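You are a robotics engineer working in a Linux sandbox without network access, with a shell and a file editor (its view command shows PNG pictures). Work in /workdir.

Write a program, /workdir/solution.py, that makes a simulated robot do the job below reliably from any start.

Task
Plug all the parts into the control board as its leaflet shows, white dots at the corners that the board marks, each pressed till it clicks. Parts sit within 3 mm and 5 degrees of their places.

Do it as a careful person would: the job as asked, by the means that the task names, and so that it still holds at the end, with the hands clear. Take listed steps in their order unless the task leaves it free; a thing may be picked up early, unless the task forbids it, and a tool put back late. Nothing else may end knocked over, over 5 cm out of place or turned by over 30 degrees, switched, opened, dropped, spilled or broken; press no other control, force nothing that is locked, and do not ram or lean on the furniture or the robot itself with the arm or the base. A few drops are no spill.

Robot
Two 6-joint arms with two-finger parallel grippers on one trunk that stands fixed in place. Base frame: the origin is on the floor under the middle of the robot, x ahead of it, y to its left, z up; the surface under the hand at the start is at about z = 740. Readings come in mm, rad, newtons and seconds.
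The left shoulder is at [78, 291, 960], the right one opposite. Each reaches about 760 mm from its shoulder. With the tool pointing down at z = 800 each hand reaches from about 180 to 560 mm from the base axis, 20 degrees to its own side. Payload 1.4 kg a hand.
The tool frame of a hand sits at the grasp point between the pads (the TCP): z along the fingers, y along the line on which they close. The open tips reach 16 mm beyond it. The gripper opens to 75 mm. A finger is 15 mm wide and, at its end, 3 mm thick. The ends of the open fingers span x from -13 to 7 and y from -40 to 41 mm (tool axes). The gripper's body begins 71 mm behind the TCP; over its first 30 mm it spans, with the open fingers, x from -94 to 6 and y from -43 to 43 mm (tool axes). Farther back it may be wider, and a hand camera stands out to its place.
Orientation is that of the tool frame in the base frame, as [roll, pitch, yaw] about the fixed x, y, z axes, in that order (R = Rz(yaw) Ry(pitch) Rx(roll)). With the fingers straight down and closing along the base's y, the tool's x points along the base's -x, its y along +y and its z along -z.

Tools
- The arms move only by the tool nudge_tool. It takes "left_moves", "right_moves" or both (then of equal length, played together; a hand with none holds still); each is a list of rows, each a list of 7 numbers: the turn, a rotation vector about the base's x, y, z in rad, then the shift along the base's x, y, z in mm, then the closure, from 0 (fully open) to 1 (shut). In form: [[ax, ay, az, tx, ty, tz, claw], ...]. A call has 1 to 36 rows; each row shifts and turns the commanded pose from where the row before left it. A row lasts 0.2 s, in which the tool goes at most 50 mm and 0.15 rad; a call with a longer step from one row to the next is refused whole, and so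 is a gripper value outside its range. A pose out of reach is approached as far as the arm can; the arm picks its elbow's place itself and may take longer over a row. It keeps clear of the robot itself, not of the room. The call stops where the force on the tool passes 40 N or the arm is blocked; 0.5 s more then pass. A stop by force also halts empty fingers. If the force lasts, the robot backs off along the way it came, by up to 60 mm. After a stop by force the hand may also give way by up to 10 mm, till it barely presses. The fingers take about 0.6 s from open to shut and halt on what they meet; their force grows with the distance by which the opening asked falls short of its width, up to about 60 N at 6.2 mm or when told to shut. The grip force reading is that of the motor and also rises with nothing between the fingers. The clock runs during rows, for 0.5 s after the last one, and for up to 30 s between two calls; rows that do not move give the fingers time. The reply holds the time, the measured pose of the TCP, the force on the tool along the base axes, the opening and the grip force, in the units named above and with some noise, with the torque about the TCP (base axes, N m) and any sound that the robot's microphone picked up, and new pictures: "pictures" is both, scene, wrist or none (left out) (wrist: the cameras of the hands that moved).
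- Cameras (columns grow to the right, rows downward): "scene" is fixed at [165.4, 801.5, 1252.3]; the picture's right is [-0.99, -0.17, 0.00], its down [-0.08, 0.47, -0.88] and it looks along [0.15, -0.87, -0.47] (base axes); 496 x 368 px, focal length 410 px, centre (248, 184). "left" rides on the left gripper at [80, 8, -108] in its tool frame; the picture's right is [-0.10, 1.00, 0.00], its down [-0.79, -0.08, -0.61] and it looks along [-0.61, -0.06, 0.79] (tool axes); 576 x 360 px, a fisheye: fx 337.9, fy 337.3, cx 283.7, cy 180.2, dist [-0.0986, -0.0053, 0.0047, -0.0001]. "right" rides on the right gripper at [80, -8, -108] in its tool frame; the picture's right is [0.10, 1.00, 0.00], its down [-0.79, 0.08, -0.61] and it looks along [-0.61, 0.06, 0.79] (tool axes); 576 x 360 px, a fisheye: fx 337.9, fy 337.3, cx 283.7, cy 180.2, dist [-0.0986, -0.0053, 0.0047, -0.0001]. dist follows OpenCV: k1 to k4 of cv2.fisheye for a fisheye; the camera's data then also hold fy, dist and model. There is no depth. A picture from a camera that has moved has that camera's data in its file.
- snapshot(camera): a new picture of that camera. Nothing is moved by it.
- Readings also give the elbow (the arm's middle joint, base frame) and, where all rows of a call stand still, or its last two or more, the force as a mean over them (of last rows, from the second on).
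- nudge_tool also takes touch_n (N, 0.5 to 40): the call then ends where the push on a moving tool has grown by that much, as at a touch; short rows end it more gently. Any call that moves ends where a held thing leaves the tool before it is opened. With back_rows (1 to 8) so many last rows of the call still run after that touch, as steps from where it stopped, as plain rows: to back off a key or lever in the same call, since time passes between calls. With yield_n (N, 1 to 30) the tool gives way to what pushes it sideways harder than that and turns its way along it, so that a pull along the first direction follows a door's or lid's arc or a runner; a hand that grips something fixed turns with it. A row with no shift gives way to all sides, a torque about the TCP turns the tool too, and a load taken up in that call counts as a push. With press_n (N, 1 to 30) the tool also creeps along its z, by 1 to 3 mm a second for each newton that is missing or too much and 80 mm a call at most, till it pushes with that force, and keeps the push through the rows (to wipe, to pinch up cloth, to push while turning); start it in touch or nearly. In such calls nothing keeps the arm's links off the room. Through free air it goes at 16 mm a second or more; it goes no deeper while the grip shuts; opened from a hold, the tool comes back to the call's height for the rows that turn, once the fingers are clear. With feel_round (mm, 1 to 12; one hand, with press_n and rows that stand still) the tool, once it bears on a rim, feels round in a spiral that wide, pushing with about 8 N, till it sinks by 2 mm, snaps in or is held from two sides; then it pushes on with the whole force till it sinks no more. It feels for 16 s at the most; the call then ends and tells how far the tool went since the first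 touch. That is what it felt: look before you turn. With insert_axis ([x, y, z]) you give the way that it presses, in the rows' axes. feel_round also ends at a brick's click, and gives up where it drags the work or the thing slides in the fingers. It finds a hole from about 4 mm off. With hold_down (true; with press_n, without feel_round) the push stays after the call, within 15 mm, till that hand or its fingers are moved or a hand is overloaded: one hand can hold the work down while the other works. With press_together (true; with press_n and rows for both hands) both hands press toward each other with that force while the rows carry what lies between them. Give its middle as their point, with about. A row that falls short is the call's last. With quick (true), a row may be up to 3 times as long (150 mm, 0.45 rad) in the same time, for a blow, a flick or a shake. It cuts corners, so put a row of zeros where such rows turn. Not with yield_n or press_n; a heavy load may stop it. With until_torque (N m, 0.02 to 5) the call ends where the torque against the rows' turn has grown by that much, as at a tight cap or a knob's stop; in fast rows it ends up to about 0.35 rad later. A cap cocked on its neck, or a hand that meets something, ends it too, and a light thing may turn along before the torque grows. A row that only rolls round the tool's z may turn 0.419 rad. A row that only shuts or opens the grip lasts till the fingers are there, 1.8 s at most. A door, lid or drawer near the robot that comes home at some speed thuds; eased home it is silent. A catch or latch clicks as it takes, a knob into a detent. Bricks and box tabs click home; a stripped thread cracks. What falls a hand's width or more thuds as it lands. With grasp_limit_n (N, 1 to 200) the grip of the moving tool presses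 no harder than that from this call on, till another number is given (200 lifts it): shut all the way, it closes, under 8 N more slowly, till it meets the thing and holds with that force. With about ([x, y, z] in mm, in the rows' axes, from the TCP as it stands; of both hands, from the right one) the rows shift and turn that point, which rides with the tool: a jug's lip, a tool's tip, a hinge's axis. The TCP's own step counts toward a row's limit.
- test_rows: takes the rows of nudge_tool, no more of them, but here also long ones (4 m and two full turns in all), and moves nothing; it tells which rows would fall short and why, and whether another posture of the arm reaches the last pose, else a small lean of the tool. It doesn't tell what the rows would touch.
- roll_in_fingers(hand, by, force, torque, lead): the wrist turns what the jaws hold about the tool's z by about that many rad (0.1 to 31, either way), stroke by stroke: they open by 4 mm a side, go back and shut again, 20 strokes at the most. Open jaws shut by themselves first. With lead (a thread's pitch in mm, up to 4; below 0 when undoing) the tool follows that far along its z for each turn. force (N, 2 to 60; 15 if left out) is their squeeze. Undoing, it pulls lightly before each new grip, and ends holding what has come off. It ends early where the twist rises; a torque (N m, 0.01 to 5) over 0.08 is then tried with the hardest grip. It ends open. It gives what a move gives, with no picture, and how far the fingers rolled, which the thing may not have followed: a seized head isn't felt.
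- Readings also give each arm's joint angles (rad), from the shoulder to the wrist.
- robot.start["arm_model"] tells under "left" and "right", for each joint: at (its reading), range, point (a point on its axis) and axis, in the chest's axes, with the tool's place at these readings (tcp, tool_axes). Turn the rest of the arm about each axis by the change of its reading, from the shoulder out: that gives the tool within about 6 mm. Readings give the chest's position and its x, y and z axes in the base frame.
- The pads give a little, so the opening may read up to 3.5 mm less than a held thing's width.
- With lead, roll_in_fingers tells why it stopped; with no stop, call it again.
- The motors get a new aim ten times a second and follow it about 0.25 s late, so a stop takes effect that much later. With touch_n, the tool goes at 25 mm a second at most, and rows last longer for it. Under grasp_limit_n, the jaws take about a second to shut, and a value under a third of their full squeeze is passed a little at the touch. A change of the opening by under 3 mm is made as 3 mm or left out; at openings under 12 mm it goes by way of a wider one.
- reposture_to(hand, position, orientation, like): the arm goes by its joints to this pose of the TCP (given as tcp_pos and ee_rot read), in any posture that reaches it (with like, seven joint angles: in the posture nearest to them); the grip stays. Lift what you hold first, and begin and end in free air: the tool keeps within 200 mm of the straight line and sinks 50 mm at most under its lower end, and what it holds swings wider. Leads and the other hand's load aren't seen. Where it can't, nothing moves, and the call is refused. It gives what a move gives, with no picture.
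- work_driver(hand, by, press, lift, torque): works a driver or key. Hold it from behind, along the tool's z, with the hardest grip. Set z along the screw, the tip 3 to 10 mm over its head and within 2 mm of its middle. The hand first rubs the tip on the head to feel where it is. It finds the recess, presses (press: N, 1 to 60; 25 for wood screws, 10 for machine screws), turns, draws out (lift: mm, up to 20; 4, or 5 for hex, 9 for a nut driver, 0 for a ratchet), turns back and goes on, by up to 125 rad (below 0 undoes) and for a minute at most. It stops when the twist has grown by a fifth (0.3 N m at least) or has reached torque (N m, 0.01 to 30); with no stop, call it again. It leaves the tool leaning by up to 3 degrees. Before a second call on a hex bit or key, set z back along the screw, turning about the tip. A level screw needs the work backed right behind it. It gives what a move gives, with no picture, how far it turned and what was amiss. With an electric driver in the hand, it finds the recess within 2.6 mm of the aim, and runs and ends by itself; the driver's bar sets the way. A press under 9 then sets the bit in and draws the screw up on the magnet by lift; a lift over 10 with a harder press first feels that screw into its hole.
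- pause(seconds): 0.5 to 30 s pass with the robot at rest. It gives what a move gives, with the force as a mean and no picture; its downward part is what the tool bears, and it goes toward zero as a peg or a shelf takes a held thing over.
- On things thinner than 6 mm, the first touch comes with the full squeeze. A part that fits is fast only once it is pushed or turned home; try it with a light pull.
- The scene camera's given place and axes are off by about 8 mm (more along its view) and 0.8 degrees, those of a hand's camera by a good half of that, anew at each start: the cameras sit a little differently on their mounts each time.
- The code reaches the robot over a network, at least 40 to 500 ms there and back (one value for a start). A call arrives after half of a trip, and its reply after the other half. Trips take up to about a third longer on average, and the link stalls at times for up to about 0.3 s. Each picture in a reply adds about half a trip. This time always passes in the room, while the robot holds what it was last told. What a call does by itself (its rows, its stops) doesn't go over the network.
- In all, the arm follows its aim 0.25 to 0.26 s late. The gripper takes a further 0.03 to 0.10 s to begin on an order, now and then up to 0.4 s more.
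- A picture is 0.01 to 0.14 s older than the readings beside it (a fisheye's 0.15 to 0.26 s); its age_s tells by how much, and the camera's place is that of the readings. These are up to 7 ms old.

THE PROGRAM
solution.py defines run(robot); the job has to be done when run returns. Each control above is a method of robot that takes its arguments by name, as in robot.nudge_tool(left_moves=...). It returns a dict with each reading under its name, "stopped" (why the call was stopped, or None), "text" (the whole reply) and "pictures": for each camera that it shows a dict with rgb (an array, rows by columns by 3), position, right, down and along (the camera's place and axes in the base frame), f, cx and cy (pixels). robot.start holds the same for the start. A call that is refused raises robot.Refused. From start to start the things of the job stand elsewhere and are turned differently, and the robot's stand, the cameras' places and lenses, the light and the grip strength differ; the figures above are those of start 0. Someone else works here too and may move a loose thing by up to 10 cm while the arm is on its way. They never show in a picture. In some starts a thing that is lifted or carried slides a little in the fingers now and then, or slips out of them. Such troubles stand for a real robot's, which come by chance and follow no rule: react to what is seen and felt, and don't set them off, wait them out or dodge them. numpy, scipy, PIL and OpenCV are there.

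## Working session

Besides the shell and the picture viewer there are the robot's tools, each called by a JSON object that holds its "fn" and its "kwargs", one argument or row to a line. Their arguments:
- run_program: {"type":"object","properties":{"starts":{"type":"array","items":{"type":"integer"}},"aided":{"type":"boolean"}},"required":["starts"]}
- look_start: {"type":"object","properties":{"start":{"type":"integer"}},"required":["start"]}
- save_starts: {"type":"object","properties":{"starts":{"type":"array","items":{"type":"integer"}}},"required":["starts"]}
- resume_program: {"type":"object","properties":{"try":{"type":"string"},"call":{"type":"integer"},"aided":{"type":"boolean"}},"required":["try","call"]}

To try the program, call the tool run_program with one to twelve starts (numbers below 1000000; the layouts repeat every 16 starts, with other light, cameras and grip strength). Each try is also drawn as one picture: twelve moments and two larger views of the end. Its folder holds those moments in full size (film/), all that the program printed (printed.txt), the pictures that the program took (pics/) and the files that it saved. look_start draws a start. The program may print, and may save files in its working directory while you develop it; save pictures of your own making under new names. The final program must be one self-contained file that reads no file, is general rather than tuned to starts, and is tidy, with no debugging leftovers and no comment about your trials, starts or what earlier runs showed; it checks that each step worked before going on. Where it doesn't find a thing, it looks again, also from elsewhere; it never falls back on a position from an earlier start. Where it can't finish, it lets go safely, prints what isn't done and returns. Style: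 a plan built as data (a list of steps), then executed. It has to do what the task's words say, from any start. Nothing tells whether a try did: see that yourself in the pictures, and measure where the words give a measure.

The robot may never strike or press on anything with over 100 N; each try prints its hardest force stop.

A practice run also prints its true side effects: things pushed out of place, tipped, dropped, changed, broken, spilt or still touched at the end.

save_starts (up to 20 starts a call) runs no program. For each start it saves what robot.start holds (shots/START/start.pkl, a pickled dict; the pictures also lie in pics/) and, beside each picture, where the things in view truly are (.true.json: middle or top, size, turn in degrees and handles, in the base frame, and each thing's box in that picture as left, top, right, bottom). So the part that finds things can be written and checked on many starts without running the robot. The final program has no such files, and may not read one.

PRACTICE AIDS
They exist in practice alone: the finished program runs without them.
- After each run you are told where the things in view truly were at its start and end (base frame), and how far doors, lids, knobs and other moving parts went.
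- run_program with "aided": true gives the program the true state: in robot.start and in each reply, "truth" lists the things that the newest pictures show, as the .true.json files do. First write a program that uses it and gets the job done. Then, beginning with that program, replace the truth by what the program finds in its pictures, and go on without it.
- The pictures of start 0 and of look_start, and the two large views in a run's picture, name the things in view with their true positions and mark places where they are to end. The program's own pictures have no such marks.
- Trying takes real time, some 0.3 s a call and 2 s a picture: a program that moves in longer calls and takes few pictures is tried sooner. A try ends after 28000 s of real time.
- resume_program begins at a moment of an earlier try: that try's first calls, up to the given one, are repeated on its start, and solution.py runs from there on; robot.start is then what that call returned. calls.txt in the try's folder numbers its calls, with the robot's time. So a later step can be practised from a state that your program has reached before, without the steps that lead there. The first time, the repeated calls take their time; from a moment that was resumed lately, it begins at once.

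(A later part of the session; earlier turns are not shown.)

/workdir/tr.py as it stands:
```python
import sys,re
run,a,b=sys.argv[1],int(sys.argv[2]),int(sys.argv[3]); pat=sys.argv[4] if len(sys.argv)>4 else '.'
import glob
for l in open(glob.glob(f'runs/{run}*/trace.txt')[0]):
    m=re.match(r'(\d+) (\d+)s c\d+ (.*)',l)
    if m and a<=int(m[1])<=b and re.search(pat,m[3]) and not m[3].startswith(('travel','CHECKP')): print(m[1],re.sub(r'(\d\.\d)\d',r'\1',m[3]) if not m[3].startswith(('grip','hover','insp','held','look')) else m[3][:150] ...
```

```bash
cd /workdir; python3 tr.py 042_start70 15 180 | cut -c1-210 | head -150
```

```text
15 miss r False 3 [-0.1 -0.6 0.1 -0.1 0.2 -0.2] [-4.7 1.8 2.2 -17.8 -11.1 33.0]
15 look right 0.78 [1.74 0.14] [0.02 -0.26 0.19]
16 miss r False 3 [-0.0 -0.5 1.1 -0.4 -0.5 0.6] [-23.0 -7.4 11.6 -0.1 8.8 -20.8]
16 look right 0.78 [1.77 0.51] [0.03 -0.12 0.29]
17 miss r False 3 [-0.0 -0.1 0.7 -0.1 0.1 -0.3] [6.8 -1.1 -2.0 20.8 4.5 -64.2]
17 look right 0.82 [1.62 0.36] [0.06 -0.10 0.92]
18 miss r False 3 [0.0 0.1 -0.6 0.5 0.1 -0.0] [-11.5 -27.9 41.7 -14.1 -0.6 -1.3]
18 look right 0.75 [2.25 0.33] [0.03 0.12 1.15]
19 miss r False 3 [0.3 -0.3 0.4 -0.0 0.4 0.2] [34.0 7.3 -9.0 1.4 -0.1 4.4]
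19 look right 0.84 [1.84 0.24] [-0.03 0.30 0.73]
20 miss r False 2 [0.2 0.4 -0.5 -0.1 -0.3 -0.1] [-48.3 -77.7 53.5 -45.2 -8.4 65.4]
20 found processor [0.3 [-119.1 0.6 9.5] [-0.0 -0.0 1.0]]
20 found driver [0.4 [-109.3 205.6 8.5] [1.0 0.0 0.0]]
20 found driver [0.3 [-188.7 140.5 4.7] [0.8 0.4 -0.0]]
20 found regulator [0.1 [-191.9 276.9 5.3] [0.5 -0.0 0.8]]
20 found receiver [0.4 [-168.3 13.4 10.3] [0.0 0.0 1.0]]
20 found relay [0.6 [-166.5 208.9 7.6] [1.0 -0.0 0.0]]
20 found relay [0.6 [-152.8 80.4 7.6] [1.0 0.0 -0.0]]
20 found grey terminal [0.6 [-128.9 -224.5 7.8] [1.0 0.0 -0.0]]
20 found orange terminal [0.3 [175.5 -244.9 -0.5] [-0.9 0.0 -0.1]]
20 found green terminal [0.5 [-14.0 -237.7 7.8] [1.0 -0.0 -0.0]]
20 found green terminal [0.4 [140.8 74.3 7.6] [1.0 0.0 -0.0]]
20 found red fuse [0.6 [129.2 -21.2 3.6] [1.0 0.0 0.0]]
20 found orange fuse [0.4 [-195.8 -242.2 0.1] [0.9 0.2 0.0]]
20 found green fuse [0.6 [55.2 -288.5 3.6] [-1.0 -0.0 0.0]]
20 found knob [0.6 [66.9 134.8 8.5] [-0.0 -0.0 1.0]]
20 DONE find the board and the parts
21 miss r False 3 [-0.0 -0.2 0.7 -0.2 0.7 -0.0] [23.8 121.0 -97.6 8.7 1.5 -0.3]
21 look right 0.74 [1.46 0.61] [-0.04 0.36 0.71]
21 inspect orange terminal 0.36 0.71 [3.06 169.51] False
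22 miss r False 3 [-0.1 0.3 -0.0 0.0 -0.1 0.1] [-0.0 -0.9 1.5 -1.1 -0.1 -0.5]
22 look right 0.75 [1.17 0.23] [-0.04 0.36 0.71]
22 inspect orange terminal 0.38 0.73 [0.47 0.34] False
22 RAKE orange terminal right [173.3 -246.0 0.4] [-14.1 -5.1 -0.0] -1.2 [4.9 67.3 55.4 28.8 6.4 -105.3] [177.0 -243.8 9.7]
23 miss r False 3 [-0.2 -0.7 0.0 0.3 0.0 -0.0] [0.9 -0.7 0.3 9.8 9.7 -106.3]
23 look right 0.71 [3.97 1.78] [-0.04 0.36 0.71]
24 miss r False 2 [-0.1 -0.5 0.4 -0.3 -0.0 0.0] [0.9 4.9 -2.9 -0.2 -1.2 0.0]
25 miss r True 2 [-0.0 -0.2 -0.1 0.6 -0.0 -0.1] [0.0 1.5 0.0 -1.4 0.3 0.0]
25 raking [-0.7 -0.9 2.2]
26 raked [3.3 -0.3 -1.5] [5.6 0.6 -0.3]
27 miss r True 0 [0.1 0.1 0.1 -0.5 -0.1 0.0] [0.0 -3.4 -1.5 5.0 -0.0 0.0]
28 miss r False 3 [0.0 0.2 -1.1 0.6 0.1 -0.2] [-3.0 -0.1 -0.4 -8.5 -1.3 96.9]
28 look right 0.76 [2.02 0.12] [-0.16 -0.12 0.88]
28 inspect orange terminal 0.40 0.67 [10.87 13.02] False
29 miss r False 2 [0.0 0.4 0.1 -0.7 0.0 -0.0] [-22.1 -117.7 91.5 -5.8 -8.9 10.5]
30 miss l False 3 [-0.2 1.1 -0.9 0.5 0.0 -0.0] [-42.8 119.4 -95.4 4.9 -2.0 1.2]
30 look left 0.76 [3.87 0.31] [-0.02 -0.02 0.72]
30 inspect green terminal 0.52 0.84 [0.31 2.18] True
30 PLAN green terminal left False 11.5 y 40.0 40.0 0 [14.8 0.0 5.1] [140.7 74.6 7.5]
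31 miss l False 3 [0.0 -0.1 0.7 -0.8 -0.1 -0.0] [0.0 4.6 -9.9 4.6 1.2 -1.2]
31 look left 0.74 [0.69 0.13] [0.02 -0.35 0.66]
31 hover 0.54 0.85 [0.00 0.00 0.10 -0.04 -0.19 -0.00]
32 miss l False 2 [-0.0 0.1 -0.3 0.0 -0.1 0.1] [0.0 3.0 1.6 -4.3 0.3 -0.1]
32 down [-2.3 -0.6 -0.4]
33 miss l False 2 [-0.0 -0.2 0.1 -0.4 -0.2 0.0] [0.0 0.0 0.0 0.4 0.1 0.0]
33 down [-3.3 -0.8 -1.3]
34 miss l False 2 [-0.0 -0.1 0.0 -0.0 0.1 -0.3] [0.0 0.3 0.0 0.0 0.2 -0.2]
34 down [-0.7 -0.1 0.2]
35 closed 14.3 15.2
35 look left 0.68 [2.08 0.32] [0.16 -0.30 0.49]
35 held True 0.53 0.66 [-0.05 -0.23 0.09 0.89 -0.61 0.07]
36 miss l True 0 [0.0 -0.1 -0.5 0.2 -0.0 0.0] [0.0 -2.8 -2.3 5.2 -0.0 0.0]
36 lifted 35.0 36.4 -1.8
37 miss l False 3 [0.3 0.2 0.1 0.1 0.0 0.0] [-16.1 -15.1 28.6 30.1 -43.4 101.5]
37 look left 0.78 [1.69 0.72] [0.37 -0.84 1.65]
37 grip 0 [0.78 0.86 0.89 0.90] [170.00 161.00 158.00 157.00 174.00] 0.00 [0.50 -0.70 -0.20 0.00 -0.10 -0.00]
38 miss l True 2 [0.0 0.1 -1.0 1.0 0.0 -0.1] [-0.4 3.6 -0.3 -2.7 -0.8 0.6]
38 put [0.2 0.2 0.1 0.9 -0.2 0.2]
40 miss l True 0 [0.0 -0.3 -0.2 0.1 0.1 -0.1] [0.0 -3.4 -1.9 5.3 0.0 0.0]
42 miss l False 2 [-0.1 -0.1 -0.0 -0.1 -0.4 0.0] [59.6 -110.0 81.6 -44.1 44.1 -101.5]
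43 miss r False 3 [0.2 -0.4 0.5 1.5 -0.2 0.1] [46.5 118.2 -90.4 0.4 -7.4 8.3]
43 look right 0.80 [1.12 0.30] [-0.01 -0.12 1.16]
43 inspect red fuse 0.40 0.81 [1.57 3.59] True
43 RAKE red fuse right [127.9 -20.7 4.4] [-30.6 -25.7 -0.0] -3.3 [25.6 69.3 58.3 14.2 8.1 -102.9] [146.4 -6.7 4.5]
44 miss r False 3 [0.0 0.1 -0.3 0.3 -0.0 -0.0] [-1.3 3.1 -1.5 0.6 20.8 -113.2]
44 look right 0.75 [2.72 0.97] [-0.15 -0.28 0.76]
45 miss r False 2 [-0.1 -0.3 0.2 -0.3 0.0 -0.0] [-0.3 3.0 -0.4 -2.1 0.5 0.1]
46 miss r True 2 [0.0 -0.1 -0.1 0.0 -0.1 -0.1] [0.0 1.6 0.0 -1.3 0.5 0.0]
46 raking [1.1 -0.0 2.0]
47 raked [3.3 -0.2 1.8] [3.3 1.5 -0.6]
48 miss r True 0 [-0.1 0.5 -0.0 -0.3 0.0 -0.1] [0.0 -4.3 -0.3 4.7 -0.0 0.0]
49 miss r False 3 [-0.2 0.0 -0.5 0.3 -0.0 -0.0] [0.5 6.6 -24.8 24.7 -18.2 114.4]
49 look right 0.81 [1.14 0.13] [-0.12 -0.20 1.15]
49 inspect red fuse 0.51 0.86 [3.73 9.07] True
50 miss r False 3 [-0.1 0.0 0.7 -0.5 -0.0 -0.0] [0.1 -0.2 1.0 -0.7 0.1 -0.4]
50 look right 0.81 [1.72 0.16] [-0.02 -0.25 0.48]
50 inspect red fuse 0.47 0.86 [0.40 0.98] True
50 RAKE red fuse right [101.7 -50.6 4.4] [-0.0 -60.0 -0.0] -0.8 [13.3 73.5 50.9 22.9 30.7 50.6] [102.7 -29.8 4.5]
51 miss r False 3 [-0.0 0.2 -0.3 0.5 0.1 -0.1] [-11.0 6.5 -2.8 -4.0 39.4 40.8]
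51 look right 0.80 [3.24 0.42] [-0.01 -0.39 0.49]
52 miss r False 2 [0.1 -0.4 0.1 -0.1 -0.1 -0.0] [-0.6 2.9 -0.0 -3.2 0.3 0.0]
53 miss r True 2 [0.1 0.3 -0.8 0.6 0.3 0.0] [0.0 1.6 0.0 -1.1 -0.3 0.0]
53 raking [-0.8 2.7 0.6]
54 raked [2.7 4.0 2.5] [3.6 2.5 0.7]
55 miss r True 0 [0.0 0.6 -0.4 -0.4 0.1 0.0] [0.0 -4.0 -0.1 4.1 -0.0 0.0]
56 miss r False 3 [0.0 0.6 -0.4 0.3 0.1 -0.0] [11.5 -4.4 -5.2 11.8 -40.6 -39.0]
56 look right 0.80 [1.10 0.07] [-0.04 -0.19 0.06]
56 inspect red fuse 0.62 0.84 [11.68 3.95] True
57 miss r False 3 [-0.0 -0.1 0.7 -0.8 -0.0 -0.0] [2.7 -4.0 8.5 -8.4 -7.7 10.0]
57 look right 0.80 [0.44 0.17] [-0.03 -0.11 0.52]
57 inspect red fuse 0.48 0.80 [0.21 0.32] True
57 PLAN red fuse right False 11.9 y 40.0 40.0 0 [14.0 0.0 9.1] [109.6 -96.2 4.4]
58 miss r False 3 [-0.1 -0.5 0.5 -0.3 -0.0 -0.0] [3.2 6.7 -12.6 11.3 -17.8 26.0]
58 look right 0.78 [1.66 0.10] [-0.09 -0.35 0.36]
58 hover 0.51 0.82 [-0.01 -0.01 0.09 -0.07 0.11 -0.00]
59 miss r False 2 [-0.0 -0.2 0.2 -0.4 -0.0 -0.1] [0.3 3.2 2.3 -5.1 0.0 0.0]
59 down [-2.1 0.3 -0.1]
60 miss r False 2 [-0.0 0.1 -0.4 0.1 -0.3 0.0] [0.0 0.0 0.0 0.3 0.3 0.0]
60 down [-2.4 -0.3 -0.5]
61 miss r False 2 [-0.0 0.0 -0.1 0.6 0.1 0.0] [0.0 0.0 0.0 0.2 0.5 0.0]
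61 down [0.7 -1.5 -1.4]
62 miss r False 2 [0.0 -0.0 -0.9 0.3 -0.0 -0.0] [0.0 0.0 0.0 -0.4 0.0 0.0]
62 down [-5.3 2.5 -3.7]
62 TROUBLE the fingers did not get round the part
63 miss r True 0 [-0.0 0.8 -0.9 0.1 0.0 -0.0] [0.0 -2.4 -3.1 5.6 -0.0 0.0]
64 miss r False 3 [0.0 0.4 -0.4 0.4 -0.1 0.0] [-2.0 -4.8 8.8 -6.2 11.5 -15.9]
64 look right 0.81 [0.43 0.20] [-0.07 -0.05 0.64]
64 inspect red fuse 0.49 0.78 [0.27 0.90] True
64 PLAN red fuse right False 14.0 y 40.0 40.0 0 [14.0 0.0 9.1] [109.8 -96.2 4.4]
65 miss r False 3 [0.0 -0.3 0.5 -0.5 0.0 -0.2] [1.9 3.9 -7.1 5.6 -12.3 16.9]
65 look right 0.77 [0.96 0.09] [-0.13 -0.29 0.44]
65 hover 0.49 0.84 [-0.01 -0.01 0.40 -0.27 0.03 -0.00]
66 miss r False 2 [-0.2 -0.2 -0.1 0.1 0.0 0.1] [0.3 2.7 3.0 -5.4 -0.0 -0.1]
66 down [-3.2 -0.9 -0.6]
67 miss r False 2 [0.0 0.0 -0.2 0.1 -0.4 0.0] [0.0 0.0 0.0 0.3 0.7 0.0]
67 down [-2.3 -0.8 -1.2]
68 miss r False 2 [0.0 -0.0 -0.0 0.0 -0.1 -0.0] [0.0 0.0 0.0 0.0 0.5 -0.4]
68 down [-1.5 0.0 -1.7]
69 miss r False 2 [0.0 0.4 -0.4 0.1 -0.0 0.0] [0.0 0.2 0.0 0.0 0.0 0.3]
69 down [1.6 -0.4 1.2]
70 closed 27.9 29.0
70 look right 0.75 [0.46 0.09] [-0.05 0.02 0.69]
70 held True 0.90 0.94 [-0.07 -0.20 0.04 1.70 -0.46 0.09]
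71 miss r True 0 [0.0 0.3 -0.9 0.4 0.0 0.0] [-0.0 -2.6 -2.7 5.4 -0.0 -0.0]
71 lifted 35.0 35.4 -0.8
72 miss r False 3 [0.2 0.1 -0.5 0.3 0.0 0.3] [11.0 -29.0 56.9 3.6 -9.3 52.4]
72 look right 0.82 [2.83 0.73] [0.13 0.16 1.56]
72 grip 0 [0.82 0.82 0.82 0.83] [150.00 147.00 147.00 146.00 150.00] 0.00 [-0.30 0.20 0.20 -0.10 -0.00 -0.20]
73 miss r True 2 [0.1 -0.0 -0.5 0.6 -0.2 -0.1] [-0.4 2.9 1.9 -5.7 -0.2 -0.7]
73 put [-0.1 -0.1 0.5 0.4 2.9 0.2]
75 miss r True 0 [-0.0 0.2 0.0 -0.3 -0.0 -0.0] [-0.0 -4.3 -1.6 6.0 0.0 -0.0]
75 DONE bring forward the parts that lie behind the board
76 miss r False 3 [0.1 0.0 -0.4 0.4 -0.1 0.1] [-1.3 6.1 -16.8 7.6 34.3 -2.2]
76 look right 0.87 [0.60 0.27] [0.05 0.33 0.75]
76 inspect processor 0.52 0.88 [0.66 1.27] True
76 PLAN processor right True 3.2 x -0.0 0.0 0 [0.0 0.0 26.9] [-119.1 0.0 9.4]
77 miss r False 3 [-0.0 -0.1 0.2 -0.2 0.0 0.1] [10.0 6.9 -12.2 5.3 4.6 -145.5]
77 look right 0.85 [2.23 0.42] [-0.22 -0.71 0.54]
77 hover 0.39 0.77 [-0.00 -0.00 -0.21 -0.11 0.25 0.04]
78 miss r False 2 [-0.3 0.3 -0.8 0.3 -0.1 -0.0] [0.6 3.4 1.7 -4.5 -0.0 0.1]
```

```bash
cd /workdir; cat src/j_move.py src/k_run.py
```

```text
# ---------------------------------------------------------------- moving the parts

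PADS = np.array([0, 0, 8.0])
THUMB = np.array([3.5, 0, FINGER_TIP])
PRESSES = (14, 21, 27, 32, 36)
FLEX = 0.22
TRAIL = 6.0
FEELERS = [(0, 0), (0, 0), (1.3, 0), (-1.3, 0), (0, 1.3), (0, -1.3), (1.8, 1.8), (-1.8, -1.8), (1.8, -1.8), (-1.8, 1.8)]


def rise(hand, height=HOVER):
    hand.glide(shift(z=height) @ hand.tool(), 7, rest=0, touching=True)


def let_go(hand, gap):
    part, hand.load = hand.load, None
    hand.open_to(gap)
    part.frame, part.grip = hand.tool() @ part.grip, None
    rise(hand)


def lift(hand, height=HOVER):
    """Raises the load. One that is stuck is eased down again and left there."""
    start = hand.tool()
    rise(hand, height)
    trace("lifted", height, hand.tool()[2, 3] - start[2, 3], hand.reply[hand.side + "_wrist_force"][2])  # dev
    if hand.tool()[2, 3] - start[2, 3] < height - 14 and hand.reply[hand.side + "_wrist_force"][2] < -3:
        hand.push(hand.joints, hand.load.grip[:3, 3], [0, 1])
        let_go(hand, hand.gap + 8)
        raise Stuck("the part is stuck")


def lower_onto(hand, tool):
    """Lowers the open hand to the pose. False if it does not get close enough to grip."""
    hand.glide(tool, 6)
    for trims_left in range(4, -1, -1):
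        miss = carry(inverse(tool) @ hand.tool(), PADS) - PADS
        trace("down", miss)  # dev
        if (np.abs(miss) < np.array([1.3, 2.5, 1.3]) * (1 if trims_left > 1 else 1.7)).all():
            return True
        if np.linalg.norm(miss) > (10 if trims_left > 3 else 6) or not trims_left:
            return False
        hand.approach(tool, PADS, 2)


def pick(shop, part, transfer, seen):
    """Takes the part, which the view has just shown, and measures how it sits in the fingers."""
    hand, grasp, kind = transfer.hand, transfer.grasp, part.kind
    hand.closure = 1 - grasp.opening / WIDEST
    over = shift(z=HOVER) @ skewed(kind, part.frame, transfer.skew) @ grasp.tool
    shop.travel(hand, hand.within_reach(over), rest=3, pictures="wrist")
    before = part.frame  # dev
    colours, edges = shop.measure(part, [shop.view(hand, part), seen], (2, 0.7))
    trace("hover", colours, edges, twist_between(before, part.frame) / np.repeat([DEG, 1], 3))  # dev
    keep("hover", hand, shop)  # dev
    if edges < (0.33 if colours > 0 else 0.45):
        raise Trouble("the part is no longer there")
    stages = [skewed(kind, part.frame, transfer.skew * share) for share in (1, 0.6, 0.3, 0)]
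    aim = stages[0] @ grasp.tool
    if not lower_onto(hand, aim):
        raise Trouble("the fingers did not get round the part")
    hand.open_to(0, 4, pictures="wrist")
    trace("closed", hand.gap, grasp.width)  # dev
    fits = [grasp.width - 4 < hand.gap < np.ptp(carry(stage, kind.corners) @ aim[:3, 1]) + 1.5 for stage in stages]
    if not any(fits):
        keep("missed", hand, shop)  # dev
        hand.open_to(grasp.opening + 4)
        raise Trouble("the fingers did not grip the part as planned")
    centred = stages[fits.index(True)] @ shift(*kind.middle)

    def squeezed():
        planned = inverse(aim) @ centred
        offset = twist_between(planned, inverse(hand.tool()) @ centred)
        return moved(planned, offset * (0, 1, 0, 1, 0, 1)) @ shift(*-kind.middle)

    part.grip = hand.first_grip = squeezed()
    hand.load, hand.held_gap = part, hand.gap if fits[0] else grasp.width - 1
    view, tool, unsure, bodies = shop.view(hand), hand.tool(), 0.7 + abs(transfer.skew) / 12, shop.bodies()
    frames = [tool @ squeezed()]
    frames.append(refine(kind, frames[0], [view], bodies, doubt((0.3, 0.3, 1), (unsure, unsure, 0.08)), 5))
    expected, measured = (agreement(kind, frame, view, bodies) for frame in frames)
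    believed = measured > 0.5 and (mismatch(kind, *frames)[0] < 3 * unsure or measured > expected + 0.2)
    part.frame = frames[int(believed)]
    part.grip = hand.first_grip = inverse(tool) @ part.frame
    trace("held", believed, expected, measured, twist_between(*[frame @ shift(*kind.middle) for frame in frames]) / np.repeat([DEG, 1], 3))  # dev
    keep("held", hand, shop)  # dev
    lift(hand)
    shop.map_terrain()
    if not fits[0]:
        raise Trouble("the part is held by its corners")


def slips(tool, centre):
    """Twists about a held part's middle for its usual slips: round the pads, up or down, and across."""
    closing = tool[:3, 1]
    across = np.cross(closing, (0, 0, 1)) / np.linalg.norm(closing[:2])
    return np.array([np.r_[closing, np.cross(closing, centre - carry(tool, PADS))] * 6 * DEG,
                     np.r_[0, 0, 0, 2.5 * np.cross(across, closing)], np.r_[0, 0, 0, 0.5 * across]])


def check_grip(shop, hand):
    """Measures from the newest picture how the load sits in the fingers. False if it has slid far or does not show well."""
    if hand.gap < hand.held_gap - 3:
        raise Trouble("the part slipped out of the fingers")
    part, kind, view, bodies = hand.load, hand.load.kind, shop.view(hand), shop.bodies()
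    expected = hand.tool() @ part.grip
    firm = refine(kind, expected, [view], bodies, doubt(0.4, 0.12), 3)
    ways, matcher = slips(hand.tool(), kind.centre(firm)), Matcher(kind, [view], kind.centre(firm))
    frames = [firm, refine(kind, firm, [view], bodies, doubt(0.4, 0.5), 4)]
    frames += [refine(kind, start, [view], bodies, ways.T @ ways + doubt(0.4, 0.15), 7)
               for start in (expected, matcher.slide(firm, 4.5 * ways) if matcher.views else firm)]
    edges = np.array([agreement(kind, frame, view, bodies) for frame in frames])
    frames.append(skewed(kind, firm, 180, firm[:3, 2]))
    flaws = blemishes(kind, frames, [view], bodies)
    best = (edges - flaws[:4] / 200 - (0, 0.15, 0.35, 0.4)).argmax()
    trace("grip", best, edges, flaws.round(), hand.gap - hand.held_gap, (twist_between(expected @ shift(*kind.middle), frames[best] @ shift(*kind.middle)) / np.repeat([DEG, 1], 3)).round(1))  # dev
    keep("grip", hand, shop, frames)  # dev
    if flaws[4] < 0.8 * flaws[:4].min() - 15:
        flip = inverse(firm) @ frames[4]
        part.grip, part.frame, hand.first_grip = part.grip @ flip, part.frame @ flip, hand.first_grip @ flip
        return False
    part.grip = inverse(hand.tool()) @ frames[best]
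    return edges[best] > 0.4 and np.less(mismatch(kind, frames[best], expected), (2.5, 7)).all()


def bring(shop, hand, tool):
    """Carries the load till the hand has that pose, and checks how it is held."""
    shop.travel(hand, hand.within_reach(tool), rest=3, pictures="wrist")
    return check_grip(shop, hand)


def holding_costs(shop, hand, tools):
    """For each pose, how hard it is for the hand, with its fingers as they are, to reach it and to find room there."""
    gaps = np.full(len(tools), hand.gap)
    return shop.terrain.risk(tools, gaps, gaps) + joint_cost(hand, tools)


def can_hold(shop, hand, tool):
    return holding_costs(shop, hand, tool[None])[0] < np.inf


def put_down(shop, hand, target, gap):
    """Sets the load down at the pose; if it has slid far in the fingers, as near to that as the hand can come."""
    part, kind = hand.load, hand.load.kind
    tool = target @ inverse(hand.first_grip)
    if bring(shop, hand, shift(z=24) @ tool) and can_hold(shop, hand, shift(z=1.5) @ target @ inverse(part.grip)):
        tool = target @ inverse(part.grip)
    lowest = [carry(frame, kind.corners)[:, 2].min() for frame in (target, tool @ part.grip)]
    hand.glide(shift(z=max(lowest[0] - lowest[1], -3) - 2.5) @ tool, 5, touching=True)
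    trace("put", twist_between(target, hand.tool() @ part.grip) / np.repeat([DEG, 1], 3))  # dev
    let_go(hand, gap)
    flat = laid_flat(kind, part.frame, 3)
    part.frame = part.frame if flat is None else flat


def press_home(hand, point, depth):
    """Presses ever harder till the part clicks, but hard only if its depth in the socket shows it in; then eases off."""
    load = 0
    for force in PRESSES:
        if not hand.can_push(point, force):
            trace("NOROOM", force)  # dev
            break
        load = force * hand.push(hand.joints, point, [force - 4, force])
        trace("pressed", force, depth(), hand.clicked, hand.reply[hand.side + "_wrist_force"])  # dev
        if hand.clicked or force > PRESSES[0] and depth() - FLEX * load < 3:
            break
    hand.push(hand.joints, point, [load / 2, 0])


def insert(shop, hand, seat, mouth):
    """Feels for the socket with the load and presses it home. False if it has not clicked.

    A part that sinks in for the second time without a click is left standing there.
    """
    part = hand.load

    def over(x=0.0, y=0.0, z=0.0):
        return shop.board @ shift(x, y, z) @ seat

    def tool(*place):
        return over(*place) @ inverse(part.grip)

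    def depth():
        return seat[2, 3] + mouth - (hand.tool() @ part.grip)[2, 3]

    def offset():  # dev
        return twist_between(over(), hand.tool() @ part.grip) / np.repeat([DEG, 1], 3)  # dev

    def arrive(x, y):
        held = bring(shop, hand, tool(x, y, mouth + 15))
        if held and shop.board_fit(hand) < 0.55:
            shop.find_board(hand)
            held = bring(shop, hand, tool(x, y, mouth + 15))
        return held and can_hold(shop, hand, tool(0, 0, 2.5))

    jams = 0
    for x, y in FEELERS:
        if not arrive(x, y):
            break
        plug = part.grip[:3, 3]
        hand.glide(tool(x, y, mouth + 3), 4)
        for _ in range(3):
            if np.linalg.norm((hand.tool() @ part.grip - over(x, y))[:2, 3]) > 1.2:
                hand.approach(tool(x, y, mouth + 2.5), plug, 2)
        trace("above", (x, y), offset())  # dev
        hand.approach(tool(x, y, mouth - 6), plug, 4, touching=True)
        trace("entered", offset())  # dev
        hand.push(hand.within_reach(tool(x, y, mouth - max(depth(), 3))), plug, [3, 5])
        trace("leaned", offset())  # dev
        if depth() > -3 and not hand.clicked:
            press_home(hand, plug, depth)
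        trace("after", offset())  # dev
        jams += depth() > 4
        if hand.clicked or jams > 1:
            let_go(hand, hand.gap + 7)
            break
        lift(hand, 22)
    return hand.clicked


def stands_in(shop, part, seat):
    return np.less(mismatch(part.kind, part.frame, shop.board @ seat.frame), (seat.mouth - 1, 20)).all()


def prod(shop, part, seat):
    """Presses a part that stands in its socket home with the shut fingertips."""
    points, shut, pitches = part.kind.points, np.zeros(len(ATTITUDES)), ATTITUDES[:, 1]
    top = seat.frame @ shift(z=points[np.hypot(*points.T[:2]) < 3.5, 2].max())
    tools = shift(*(shop.board @ top)[:3, 3]) @ ATTITUDE_POSES @ shift(*-THUMB)
    risks = Terrain(shop.obstacles(part)).risk(tools, shut, shut) + np.where(pitches < 0, np.inf, pitches / 25)
    costs = np.array([risks + joint_cost(hand, tools) + command_cost(hand, tools, shut, THUMB, FIRM) for hand in shop.hands])
    part.prods += 1
    if costs.min() == np.inf:
        return
    hand, tool = shop.hands[costs.min(1).argmin()], tools[costs.min(0).argmin()]
    trace("PROD", part.kind.name, hand.side, ATTITUDES[costs.min(0).argmin()], costs.min())  # dev
    hand.closure, hand.clicked = 1.0, False
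    shop.travel(hand, hand.within_reach(shift(z=HOVER) @ tool), rest=3, pictures="wrist")
    shop.look(hand)
    keep("prod", hand, shop)  # dev
    hand.glide(shift(z=10) @ tool, 6)
    hand.approach(shift(z=8) @ tool, THUMB, 2)
    hand.approach(tool, THUMB, 4, touching=True)
    hand.push(hand.joints, THUMB, [3, 5])
    trace("prodding", carry(hand.tool(), THUMB) - carry(tool, THUMB))  # dev
    if carry(hand.tool(), THUMB)[2] > carry(tool, THUMB)[2] - 5 and not hand.clicked:
        press_home(hand, THUMB, lambda: np.inf)
    trace("prodded", carry(hand.tool(), THUMB) - carry(tool, THUMB))  # dev
    rise(hand)
    part.seat = seat.frame if hand.clicked else None


def safe_place(shop, hand):
    """A pose for the load on a free spot of the mat, as it lay before but for its yaw; else the one that it had."""
    part, yaws = hand.load, np.arange(-180, 180, 20)
    frames = [part.kind.resting(spin("z", yaw) @ pose(part.frame[:3, :3]), *spot, 0)
              for spot in shop.terrain.free_spots(25, 8) for yaw in yaws]
    tools = np.array([part.frame] + frames) @ inverse(hand.first_grip)
    costs = holding_costs(shop, hand, tools) + np.abs(hand.calibration.true_joints(tools)[:, 3:]).sum(1) / 3
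    return frames[costs[1:].argmin()] if costs[1:].min(initial=np.inf) < costs[0] + 3 else part.frame


def recover(shop, hand):
    """After trouble: notes where a lost load fell, sets down one that is still held, and gets the hand up."""
    part = hand.load
    if part and hand.gap < hand.held_gap - 3:
        part.frame, part.grip, hand.load = hand.tool() @ part.grip, None, None
        part.frame[2, 3] -= part.centre()[2] - 8
        part.searches = 0
    if hand.load:
        lift(hand)
        put_down(shop, hand, safe_place(shop, hand), hand.gap + 12)
    else:
        rise(hand)


def rake(shop, part):
    """Draws a far part nearer with the shut fingers. False if there is no way to."""
    found = strokes(shop.hands, Terrain(shop.obstacles(part)), carry(part.frame, part.kind.points))
    stroke = min(found, key=lambda stroke: stroke.cost, default=None)
    if not stroke or distance_out(shop.nearest_hand(part.centre()), part.centre()) < 560:
        return False
    hand, hand.closure = stroke.hand, 1.0
    trace("RAKE", part.kind.name, hand.side, part.centre(), stroke.way, stroke.cost, hand.readings(stroke.tool) / DEG, carry(stroke.tool, RAKE))  # dev
    shop.travel(hand, hand.within_reach(shift(z=HOVER) @ stroke.tool), rest=3, pictures="wrist")
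    shop.look(hand)
    keep("rake", hand, shop)  # dev
    hand.glide(shift(z=12) @ stroke.tool, 6)
    hand.approach(stroke.tool, RAKE, 3, touching=True)
    trace("raking", carry(hand.tool(), RAKE) - carry(stroke.tool, RAKE))  # dev
    end = shift(*stroke.way * (1 + TRAIL / np.linalg.norm(stroke.way))) @ stroke.tool
    hand.command([hand.pushing(joints, RAKE, 0) for joints in hand.line(end, 4)], 2)
    trace("raked", carry(hand.tool(), RAKE) - carry(stroke.tool, RAKE) - stroke.way, hand.reply[hand.side + "_wrist_force"])  # dev
    part.frame = shift(*(carry(hand.tool(), RAKE) - carry(stroke.tool, RAKE))[:2]) @ part.frame
    part.searches, part.strokes = 0, part.strokes + 1
    rise(hand)
    if not shop.inspect(hand, part):
        shop.search(part)
    return True


def move(shop, part, plan, seat=None):
    """Looks at a part and makes the first transfer of a plan for it, unless it is better raked in or prodded home."""
    transfer = plan(part)
    looker = transfer.hand if transfer else shop.nearest_hand(part.centre())
    seen = shop.inspect(looker, part)
    if seat and part.prods < len(part.flops) and stands_in(shop, part, seat):
        return prod(shop, part, seat)
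    transfer = seen and plan(part)
    bearable = AWKWARD + 2.5 * (part.centre()[0] > MAT[0][1]) + part.strokes - len(part.flops)
    if seen and (not transfer or transfer.pick_cost > bearable) and rake(shop, part):
        return
    if not transfer:
        return shop.search(part)
    hand, goal = transfer.hand, inverse(shop.board) @ transfer.target
    hand.clicked = False
    pitch = lambda frame: -np.arcsin((frame @ transfer.grasp.tool)[2, 0]) / DEG  # dev
    trace("PLAN", part.kind.name, hand.side, transfer.final, transfer.cost, "xyz"[np.abs(transfer.grasp.tool[:3, 1]).argmax()], pitch(part.frame), pitch(transfer.target), transfer.skew, transfer.grasp.tool[:3, 3], part.centre())  # dev
    try:
        pick(shop, part, transfer, seen)
        part.searches = 0
        if not transfer.final:
            put_down(shop, hand, transfer.target, max(transfer.grasp.width + 12, transfer.grasp.opening))
        elif insert(shop, hand, goal, seat.mouth):
            part.seat = goal
        else:
            raise Trouble("the part did not click home")
    except Trouble as trouble:
        if isinstance(trouble, Stuck) and (hand.clicked or part.prods) and seat and stands_in(shop, part, seat):
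            part.seat = seat.frame
        part.flops.append(transfer)
        recover(shop, hand)


def planner(shop, seat, future=()):
    """Gives a function that plans a part's next transfer toward the seat.

    With the bodies that will be on the board later, it plans one to a stop that these leave within reach.
    """
    def plan(part):
        now = Terrain(shop.obstacles(part))
        route = Route(part, shop.hands, Terrain(shop.obstacles(part) + future) if future else now)
        goals = [shop.board @ seat.frame @ spin("z", angle) for angle in part.kind.turns]
        return route.first_transfer(Route(part, shop.hands, now).picks(), goals, part.flops, not future)

    return plan


def persist(action, done, tries):
    """Repeats an action till it is done, whatever trouble it meets."""
    for _ in range(tries):
        if done():
            break
        with contextlib.suppress(Trouble):
            action()
    return done()


def plug(shop, name, label):
    """Plugs in a part of that kind; of two, one that is on the board already, or else the one with the easier way."""
    seat, parts = SEATS[label], [part for part in shop.parts if part.kind.name == name and part.seat is None]
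    plan = planner(shop, seat)

    def effort(part):
        transfer = plan(part)
        return -ground_height(*part.centre()[:2]).clip(0), transfer.cost if transfer else np.inf

    def advance():
        for hand in shop.hands:
            if hand.load:
                recover(shop, hand)
        known = [part for part in parts if part.frame is not None]
        if known:
            move(shop, min(known, key=effort) if known[1:] else known[0], plan, seat)
        else:
            shop.search(parts[0])

    def filled():
        return any(apart(part.seat, seat.frame)[0] < 5 for part in shop.seated())

    if not persist(advance, filled, 8):
        raise Trouble("the part is not in yet")
    if any(hand.popped for hand in shop.hands):
        review(shop, LEAFLET[:LEAFLET.index((name, label)) + 1])


def review(shop, entries):
    """Looks the board over, and plugs in again whichever of these entries of the leaflet has come out."""
    for hand in shop.hands:
        hand.popped = False
    strays = shop.strays()
    for part in strays:
        trace("STRAY", part.kind.name)  # dev
        part.frame, part.seat = shop.board @ part.seat, None
    for name, label in entries:
        plug(shop, name, label)
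    if strays:
        raise Trouble("a part had come out again")


def fetch_far_parts(shop):
    """Brings forward, while the board is bare, the parts that would be hard to reach across it in their turn."""
    kinds = {part.kind.name: part.kind for part in shop.parts}
    for part in sorted(shop.loose(), key=lambda part: distance_out(shop.nearest_hand(part.centre()), part.centre())):
        turn_number = max(k for k, (name, _) in enumerate(LEAFLET) if name == part.kind.name)
        future = [(kinds[name].shape, shop.board @ SEATS[label].frame) for name, label in LEAFLET[:turn_number]]

        def easy():
            return (part.frame is None or part.centre()[0] < 60
                    or Route(part, shop.hands, Terrain(shop.obstacles(part) + future)).picks()[0].min() < AWKWARD)

        plan = planner(shop, SEATS[LEAFLET[turn_number][1]], future)
        persist(lambda: move(shop, part, plan), easy, 7)


def clear_hands(shop):
    """Sets down whatever is still held and parks both hands."""
    for hand in shop.hands:
        if hand.load:
            recover(shop, hand)
        hand.closure = 0.0
        if shop.terrain and not hand.parked:
            shop.park(hand, rest=3)


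# ---------------------------------------------------------------- the plan

Step = namedtuple("Step", "title action arguments", defaults=[()])
PLAN = [
    Step("find where the hands' cameras sit", Workshop.prepare),
    Step("find the board and the parts", Workshop.survey),
    Step("bring forward the parts that lie behind the board", fetch_far_parts),
    *[Step(f"plug the {name} into {label}", plug, (name, label)) for name, label in LEAFLET],
    Step("see that every part sits in its socket", review, (LEAFLET,)),
]
LAST_STEP = Step("take the hands clear", clear_hands)


def attempt(shop, step):
    """Carries out a step, up to three times if it meets trouble, and tells whether it worked."""
    for _ in range(3):
        try:
            step.action(shop, *step.arguments)
            return True
        except (Trouble, shop.refusal, np.linalg.LinAlgError) as trouble:
            trace("ATTEMPT", trouble)  # dev
            print(f"{step.title}: {trouble}")
    return False


def run(robot):
    shop, left = Workshop(robot), list(PLAN)
    shop, left = resumed(shop, left)  # dev
    while left and attempt(shop, left[0]):
        trace("DONE", left[0].title)  # dev
        left.pop(0)
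        checkpoint(shop, len(left))  # dev
    if not attempt(shop, LAST_STEP):
        left.append(LAST_STEP)
    print("Not done: " + "; ".join(step.title for step in left) if left else "All parts have clicked home.")
```

```bash
cd /workdir; python3 tr.py 042_start70 90 340 "PLAN|inspect|TROUBLE|DONE|SEARCH|put|held" | cut -c1-170 | head -90
```

```text
94 DONE plug the processor into CPU
96 inspect driver 0.50 0.76 [0.37 1.02] True
96 PLAN driver left False 10.3 z 50.0 -40.0 0 [9.6 -6.8 11.0] [-109.5 205.3 8.5]
99 held True 0.66 0.72 [-0.21 0.11 0.21 0.23 0.18 0.09]
102 put [-0.0 -0.1 0.2 2.3 -1.7 -0.4]
108 inspect driver 0.52 0.69 [8.26 16.76] False
108 PLAN driver right False 8.0 x 5.1 -10.0 0 [0.0 -7.5 5.0] [-119.9 -85.1 11.8]
112 held True 0.65 0.63 [0.09 0.02 0.44 0.39 0.11 0.01]
115 put [0.3 -0.3 -0.1 0.8 0.9 0.5]
118 inspect driver 0.47 0.77 [2.35 19.77] False
118 PLAN driver right False 8.0 x 19.5 -0.0 0 [0.0 -7.0 3.5] [-152.5 -112.5 12.1]
122 held False 0.29 0.49 [-0.09 -0.10 -0.13 -1.72 1.32 -0.06]
125 put [-5.6 -5.9 -0.0 -0.0 1.5 4.3]
128 inspect driver 0.52 0.75 [7.39 19.19] False
128 PLAN driver right False 8.0 x 18.9 -0.0 0 [0.0 -7.0 3.5] [-155.4 -108.6 11.4]
133 held True 0.39 0.54 [-0.13 -0.17 -0.38 -1.44 1.12 -0.04]
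136 put [0.1 0.0 0.3 0.2 1.0 3.1]
139 inspect driver 0.49 0.75 [5.79 18.55] False
139 PLAN driver right False 8.0 x 17.9 -0.0 0 [0.0 -7.0 3.5] [-153.7 -110.1 11.7]
142 held False 0.37 0.39 [-0.17 -0.15 0.06 -1.53 0.58 -0.05]
145 put [-10.5 -10.9 -0.2 0.2 1.1 6.1]
148 inspect driver 0.48 0.75 [5.39 21.73] False
148 PLAN driver right False 8.0 x -26.1 -5.0 0 [0.0 -7.5 5.6] [-153.5 -110.8 11.2]
151 held True 0.54 0.62 [-0.13 -0.13 0.09 0.45 -0.47 0.01]
154 put [-0.3 0.0 -0.0 0.1 -0.8 0.0]
157 inspect driver 0.50 0.73 [8.94 20.05] False
157 PLAN driver right False 8.0 x 19.8 -0.0 0 [0.0 -7.0 3.5] [-157.4 -111.4 13.0]
160 held False 0.25 0.48 [-0.07 -0.14 -0.85 -1.57 1.91 -0.06]
163 put [-6.2 -6.6 -0.3 -1.4 0.3 4.4]
166 inspect driver 0.50 0.74 [7.66 18.56] False
166 PLAN driver right False 8.0 x 17.7 -0.0 0 [0.0 -7.0 3.5] [-157.1 -109.6 12.2]
170 held True 0.42 0.52 [-0.14 -0.12 -0.10 -1.23 0.89 -0.03]
173 put [-7.4 -7.6 -0.3 0.5 0.2 5.5]
175 TROUBLE the part is not in yet
176 inspect driver 0.50 0.76 [6.66 20.72] False
176 PLAN driver right False 8.0 x 20.3 -0.0 0 [0.0 -7.0 3.5] [-153.5 -110.5 11.4]
180 held True 0.33 0.50 [-0.11 -0.16 -0.43 -1.57 1.25 -0.05]
183 put [0.1 -0.0 0.0 -1.4 0.1 2.9]
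186 inspect driver 0.48 0.76 [5.45 20.61] False
186 PLAN driver right False 8.0 x 19.9 -0.0 0 [0.0 -7.0 3.5] [-155.9 -110.8 12.1]
189 held False 0.20 0.48 [-0.12 -0.17 -0.55 -2.15 1.75 -0.09]
192 put [-6.4 -7.0 -0.2 -2.8 0.3 5.1]
195 inspect driver 0.49 0.77 [7.25 21.08] False
195 PLAN driver right False 8.0 x 20.5 -0.0 0 [0.0 -7.0 3.5] [-157.9 -109.9 12.1]
201 held True 0.48 0.50 [-0.11 -0.09 0.35 -0.81 0.29 0.00]
204 put [-6.3 -6.3 -0.2 -0.6 0.1 5.1]
207 inspect driver 0.50 0.75 [6.53 18.39] False
207 PLAN driver right False 8.0 x 18.2 -0.0 0 [0.0 -7.0 3.5] [-155.0 -110.2 11.6]
211 held True 0.42 0.53 [-0.16 -0.12 -0.24 -1.36 1.05 -0.04]
214 put [0.3 -0.0 0.2 -1.8 1.0 2.8]
217 inspect driver 0.48 0.74 [6.51 18.93] False
217 PLAN driver right False 8.0 x 18.4 -0.0 0 [0.0 -7.0 3.5] [-156.5 -110.1 12.0]
223 held True 0.44 0.52 [-0.17 -0.08 0.49 -1.11 0.68 -0.02]
226 put [0.2 0.2 0.0 -1.4 0.5 2.9]
229 inspect driver 0.53 0.78 [5.52 17.99] False
229 PLAN driver right False 8.0 x 17.9 -0.0 0 [0.0 -7.0 3.5] [-154.9 -110.5 12.1]
232 held True 0.40 0.52 [-0.17 -0.12 0.10 -1.32 0.80 -0.04]
235 put [0.7 -0.1 0.2 -1.0 0.9 2.9]
238 inspect driver 0.51 0.76 [6.10 20.83] False
238 PLAN driver right False 8.0 x 20.4 -0.0 0 [0.0 -7.0 3.5] [-155.0 -109.8 11.5]
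243 held False 0.35 0.46 [-0.09 -0.09 0.08 -1.52 0.99 -0.04]
246 put [-5.8 -6.0 0.0 -2.0 -0.5 4.3]
249 inspect driver 0.51 0.74 [7.61 19.83] False
249 PLAN driver right False 8.0 x 19.4 -0.0 0 [0.0 -7.0 3.5] [-157.8 -110.6 11.8]
255 held True 0.44 0.54 [-0.06 -0.14 -0.49 -1.09 0.69 -0.02]
258 put [0.0 -0.1 -0.0 -0.1 0.7 3.3]
260 TROUBLE the part is not in yet
261 inspect driver 0.53 0.77 [6.15 17.28] False
261 PLAN driver right False 8.0 x 17.1 -0.0 0 [0.0 -7.0 3.5] [-153.9 -110.1 12.3]
266 held True 0.50 0.53 [-0.25 -0.11 0.43 -0.81 0.17 -0.02]
269 put [-7.4 -7.2 0.4 -1.9 -1.0 6.7]
272 inspect driver 0.51 0.75 [5.57 19.75] False
272 PLAN driver right False 8.0 x 19.4 -0.0 0 [0.0 -7.0 3.5] [-155.5 -112.8 11.3]
278 held True 0.42 0.52 [-0.11 -0.16 -0.60 -1.44 1.03 -0.04]
281 put [0.4 0.4 0.0 -2.5 0.0 4.0]
284 inspect driver 0.40 0.44 [7.08 1.15] True
284 SEARCH driver 1
288 inspect driver 0.59 0.76 [1.26 3.44] False
288 PLAN driver right False 8.0 x 34.7 -0.0 0 [0.0 -7.0 3.5] [-153.2 -114.1 10.2]
293 held False 0.37 0.40 [-0.00 -0.00 -0.00 -0.53 0.19 -0.01]
296 put [0.3 0.3 0.0 -2.2 0.4 1.5]
299 inspect driver 0.51 0.73 [9.64 19.17] False
299 PLAN driver right False 8.0 x 18.3 -0.0 0 [0.0 -7.0 3.5] [-159.8 -107.9 12.1]
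302 held True 0.40 0.54 [-0.15 -0.20 -0.79 -1.58 1.14 -0.05]
305 put [0.2 -0.0 0.0 -1.2 1.2 3.7]
308 inspect driver 0.49 0.76 [4.98 19.28] False
308 PLAN driver right False 8.0 x 18.6 -0.0 0 [0.0 -7.0 3.5] [-154.3 -110.2 11.6]
311 held True 0.39 0.53 [-0.12 -0.22 -1.53 -1.23 1.56 -0.04]
314 put [0.4 -0.0 0.2 -0.0 1.6 3.7]
317 inspect driver 0.50 0.76 [5.06 18.42] False
```

```bash
cd /workdir; cat src/c_model.py | head -150; cat show.py | head -50
```

```text
PALETTE = dict(void=(120, 120, 120), table=(200, 188, 172), cutting=(61, 95, 76), mat=(82, 110, 145),
               wood=(185, 130, 75), plate=(69, 70, 74), pcb=(49, 101, 70), black=(52, 51, 53),
               white=(230, 230, 230), print=(150, 172, 150), green=(60, 155, 81), orange=(238, 133, 50),
               grey=(112, 113, 117), metal=(170, 170, 170), yellow=(235, 195, 50), red=(215, 53, 46),
               blue=(32, 72, 165), azure=(56, 90, 168), navy=(60, 66, 78))
MATERIALS = list(PALETTE)
COLOURS = np.array(list(PALETTE.values()), float)

# ---------------------------------------------------------------- the bench

TABLE, BOARD_TOP, RIM = -8.0, 17.6, 8.0
MAT = (-180.4, 159.5), (-299.5, 301)
Socket = namedtuple("Socket", "x y size_x size_y material dotted print_width")
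SOCKETS = {
    "CPU": Socket(-44, -36, 18.2, 44.2, "black", True, 11),
    "DRV A": Socket(4, 16, 16.2, 22.3, "black", True, 17),
    "DRV B": Socket(4, -20, 16.2, 22.3, "black", True, 17),
    "5 V": Socket(4, -56, 21.1, 15.1, "black", True, 8),
    "RX": Socket(4, -90, 13.2, 21.1, "black", True, 7.5),
    "K1": Socket(4, 88, 13.2, 20.4, "black", False, 7),
    "K2": Socket(4, 52, 13.2, 20.4, "black", False, 7),
    "SENSORS": Socket(46, -70, 9.5, 32.1, "grey", True, 24),
    "POWER": Socket(46, -8, 9.5, 24.4, "orange", True, 20),
    "MOTOR B": Socket(46, 46, 9.5, 17.0, "green", True, 22),
    "MOTOR A": Socket(46, 88, 9.5, 17.0, "green", True, 22),
    "50 A": Socket(-44, 12, 4.7, 26.6, "white", False, 11),
    "40 A": Socket(-44, 50, 4.7, 26.6, "white", False, 11),
    "30 A": Socket(-44, 88, 4.7, 26.6, "white", False, 11),
}
SHAFT = (-44, -88)
HOLDERS = [(110, 216, 18.2, 44.6), (45, 165.7, 15.3, 21.6), (45, 246, 13.4, 21.3), (-25.2, 165.7, 16.4, 22.5),
           (-25.2, 246, 16.4, 22.5), (-95.3, 165.7, 20.6, 13.4), (-95.3, 246, 13.5, 20.4),
           (110, -209.3, 9, 31.5), (40, -169.6, 9, 16.3), (40, -249.3, 9, 16.3), (-27.6, -169.6, 9, 23.8),
           (-94.6, -174.7, 4.5, 26.6), (-94.6, -254.4, 4.5, 26.6), (-150, -174.7, 4.5, 26.6)]


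def board_solids():
    solids = [box("plate", 0, 0, 152, 232, 0, 7.8), box("black", 0, 0, 132, 212, 7.8, BOARD_TOP - 2),
              box("pcb", 0, 0, 140, 220, BOARD_TOP - 2, BOARD_TOP),
              box("print", 63, 20, 3.5, 61, BOARD_TOP, BOARD_TOP + 0.05),
              box("metal", *SHAFT, 12.7, 12.7, BOARD_TOP, BOARD_TOP + 7),
              cylinder("metal", *SHAFT, 5.8, BOARD_TOP, BOARD_TOP + 22)]
    for s in SOCKETS.values():
        solids += walls(s.material, s.x, s.y, s.size_x, s.size_y, 2, BOARD_TOP, BOARD_TOP + RIM)
        solids.append(box("print", s.x - s.size_x / 2 - 5.7, s.y, 3.8, s.print_width, BOARD_TOP, BOARD_TOP + 0.05))
        if s.dotted:
            solids.append(cylinder("white", s.x - s.size_x / 2 - 3.7, s.y + s.size_y / 2 + 4.2, 5,
                                   BOARD_TOP, BOARD_TOP + 0.1))
    return solids


BOARD = Shape(board_solids())
BENCH = Shape([("table", (-217, 330), (-560, 560), (-38, TABLE - 0.6)),
               ("cutting", (-200.6, 169.8), (-308.6, 310), (TABLE - 0.6, TABLE + 0.4)),
               ("wood", *MAT, (TABLE, -1.6)), ("mat", (-178.5, 157.7), (-297, 298.5), (-1.6, 0))]
              + [wall for holder in HOLDERS for wall in walls("black", *holder, 7, 0, 7.9)])

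# Where a part sits on the board, and how far above that it first touches.
Seat = namedtuple("Seat", "frame mouth")
SEATS = {label: Seat(shift(s.x, s.y, BOARD_TOP), RIM) for label, s in SOCKETS.items()}
SEATS["shaft"] = Seat(shift(*SHAFT, BOARD_TOP + 11.5), 10.5)


# ---------------------------------------------------------------- the parts
# A part's frame has its origin under the middle of its plug, and the bench's axes once it is plugged in.

def dot(x, y, height):
    return cylinder("white", x, y, 4.2, height, height + 0.3)


def fuse(colour):
    return [box("metal", 0, 0, 3.5, 25.4, 0, 10.7), box(colour, 0, 0, 3.7, 7.6, 0.8, 10.7),
            box(colour, 0, 0, 8.9, 29, 10.7, 30), box("metal", 0, 0, 4.6, 7, 30, 30.05)]


def terminal(colour, ways):
    length, places = 7.62 * ways, 7.62 * (np.arange(ways) - (ways - 1) / 2)
    return ([box(colour, 0, 0, 8, length, 0, 8.3), box(colour, 2.9, 0, 15, length, 8.3, 22.2),
             dot(-1, length / 2 - 2.4, 22.2)]
            + [box("black", 10.4, y, 0.2, 3.6, 11.7, 16.1) for y in places]
            + [cylinder("metal", 5.5, y, 4.2, 22.2, 22.3) for y in places])


PART_SOLIDS = {
    "processor": [box("black", 0, 0, 17, 43, 0, 13.6), box("azure", 0, 0, 19, 45, 13.6, 15.2),
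                  box("metal", 0, 18.3, 8.8, 8, 15.2, 18.8), box("black", 0, -4.9, 8.4, 8.4, 15.2, 16.2),
                  box("wood", 0, -15.8, 3.2, 3.9, 15.2, 16.8), box("metal", 2.5, 5.7, 3, 4.4, 15.2, 16.4),
                  dot(-4.4, 11.5, 15.2)],
    "driver": [box("black", 0, 0, 15, 21, 0, 8.5), box("red", 0, 0, 17, 23, 8.5, 10.1),
               box("blue", 0, -3.1, 13.5, 14.3, 10.1, 12.1), box("black", 3.6, 8, 5, 5, 10.1, 13.6),
               cylinder("wood", 3.6, 8, 2.8, 13.6, 13.9), dot(-4.6, 8, 10.1)]
              + [box("blue", 0, -3.1 + 3.3 * fin, 13.5, 1.1, 12.1, 22) for fin in range(-2, 3)],
    "regulator": [box("black", 0, 0, 20, 14, 0, 8.4), box("pcb", 0, 0, 22, 16, 8.4, 10),
                  box("grey", 4.6, 0, 11.5, 11.5, 10, 18), cylinder("metal", -6.2, -3, 7.5, 10, 19),
                  dot(-6.1, 4.9, 10)],
    "receiver": [box("black", 0, 0, 12, 20, 0, 8.3), box("navy", 0, 0, 30, 20, 8.3, 20),
                 box("yellow", 4.3, 0, 17.8, 16.9, 20, 20.1), dot(-12.1, 7.5, 20)],
    "relay": [box("black", 0, 0, 12, 19, 0, 8.6), box("yellow", 0, 0, 15.6, 22.7, 8.6, 30.7)],
    "grey terminal": terminal("grey", 4), "orange terminal": terminal("orange", 3),
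    "green terminal": terminal("green", 2),
    "red fuse": fuse("red"), "orange fuse": fuse("orange"), "green fuse": fuse("green"),
    "knob": [cylinder("black", 0, 0, 20, 0, 16), cylinder("metal", 0, 0, 15, 16, 16.3)],
}

# Each part and its socket, in the leaflet's order.
LEAFLET = [("processor", "CPU"), ("driver", "DRV A"), ("driver", "DRV B"), ("regulator", "5 V"), ("receiver", "RX"),
           ("relay", "K1"), ("relay", "K2"), ("grey terminal", "SENSORS"), ("orange terminal", "POWER"),
           ("green terminal", "MOTOR A"), ("green terminal", "MOTOR B"), ("red fuse", "50 A"),
           ("orange fuse", "40 A"), ("green fuse", "30 A"), ("knob", "shaft")]
"""show.py run n1 n2 ... [-w half] [-k part] : crops of kept pictures, plain and with overlay"""
from dev import *
import argparse
ap=argparse.ArgumentParser(); ap.add_argument('run'); ap.add_argument('n',nargs='+'); ap.add_argument('-w',type=int,default=70); ap.add_argument('-k',type=int,default=None); ap.add_argument('-c',type=int,default=0); ap.add_argument('-s',type=float,default=1); ap.add_argument('-p',action='store_true'); ap.add_argument('-o',action='store_true')
SH={k:Shape(v) for k,v in PART_SOLIDS.items()}
def loadkeep(run,n):
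    f=sorted(glob.glob(f'/workdir/runs/{run}/keep/{int(n.split("_")[0]):04d}_{n.split("_")[1] if "_" in n else "*"}.pkl'))[-1]; d=pickle.load(open(f,'rb')); d['p']['rgb']=cv2.imdecode(d['p']['rgb'],1); d['lens']=Lens(d['p']); d['cam']=d['tool']@d['mount']; return d
def bodies_of(d): return [(BENCH,np.eye(4)),(BOARD,d.get('board',np.eye(4)))]+[(SH[k],d['tool']@g if g is not None else f) for k,f,g,_ in d['parts'] if f is not None]
if __name__=='__main__':
    a=ap.parse_args(); A=[];B=[]
    for n in a.n:
        d=loadkeep(a.run,n); bod=bodies_of(d); rgb=d['p']['rgb']
        if a.w:
            held=[d['tool']@g@shift(z=10) for k,f,g,_ in d['parts'] if g is not None]
            c=held[0][:3,3] if held else (d['parts'][a.k][1]@shift(z=10))[:3,3] if a.k is not None else d['tool'][:3,3]
            u=np.clip(d['lens'].project(carry(inverse(d['cam']),c)).astype(int),a.w,[576-a.w,360-a.w]); w=(u[0]-a.w,u[1]-a.w,u[0]+a.w,u[1]+a.w)
        else: w=(0,0,576,360)
        o=overlay(d['lens'],rgb,d['cam'],bod+finger_bodies(d['tool'],d['gap']),w)[::-1,::-1]
        A.append(cv2.resize(rgb[w[1]:w[3],w[0]:w[2],::-1],None,fx=2,fy=2,interpolation=cv2.INTER_CUBIC)[::-1,::-1]); B.append(o)
    ims=A if a.p else B if a.o else A+B
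    mont.mont([np.ascontiguousarray(i) for i in ims],a.c or len(a.n),a.s,'v/a.png',a.n*2)
```

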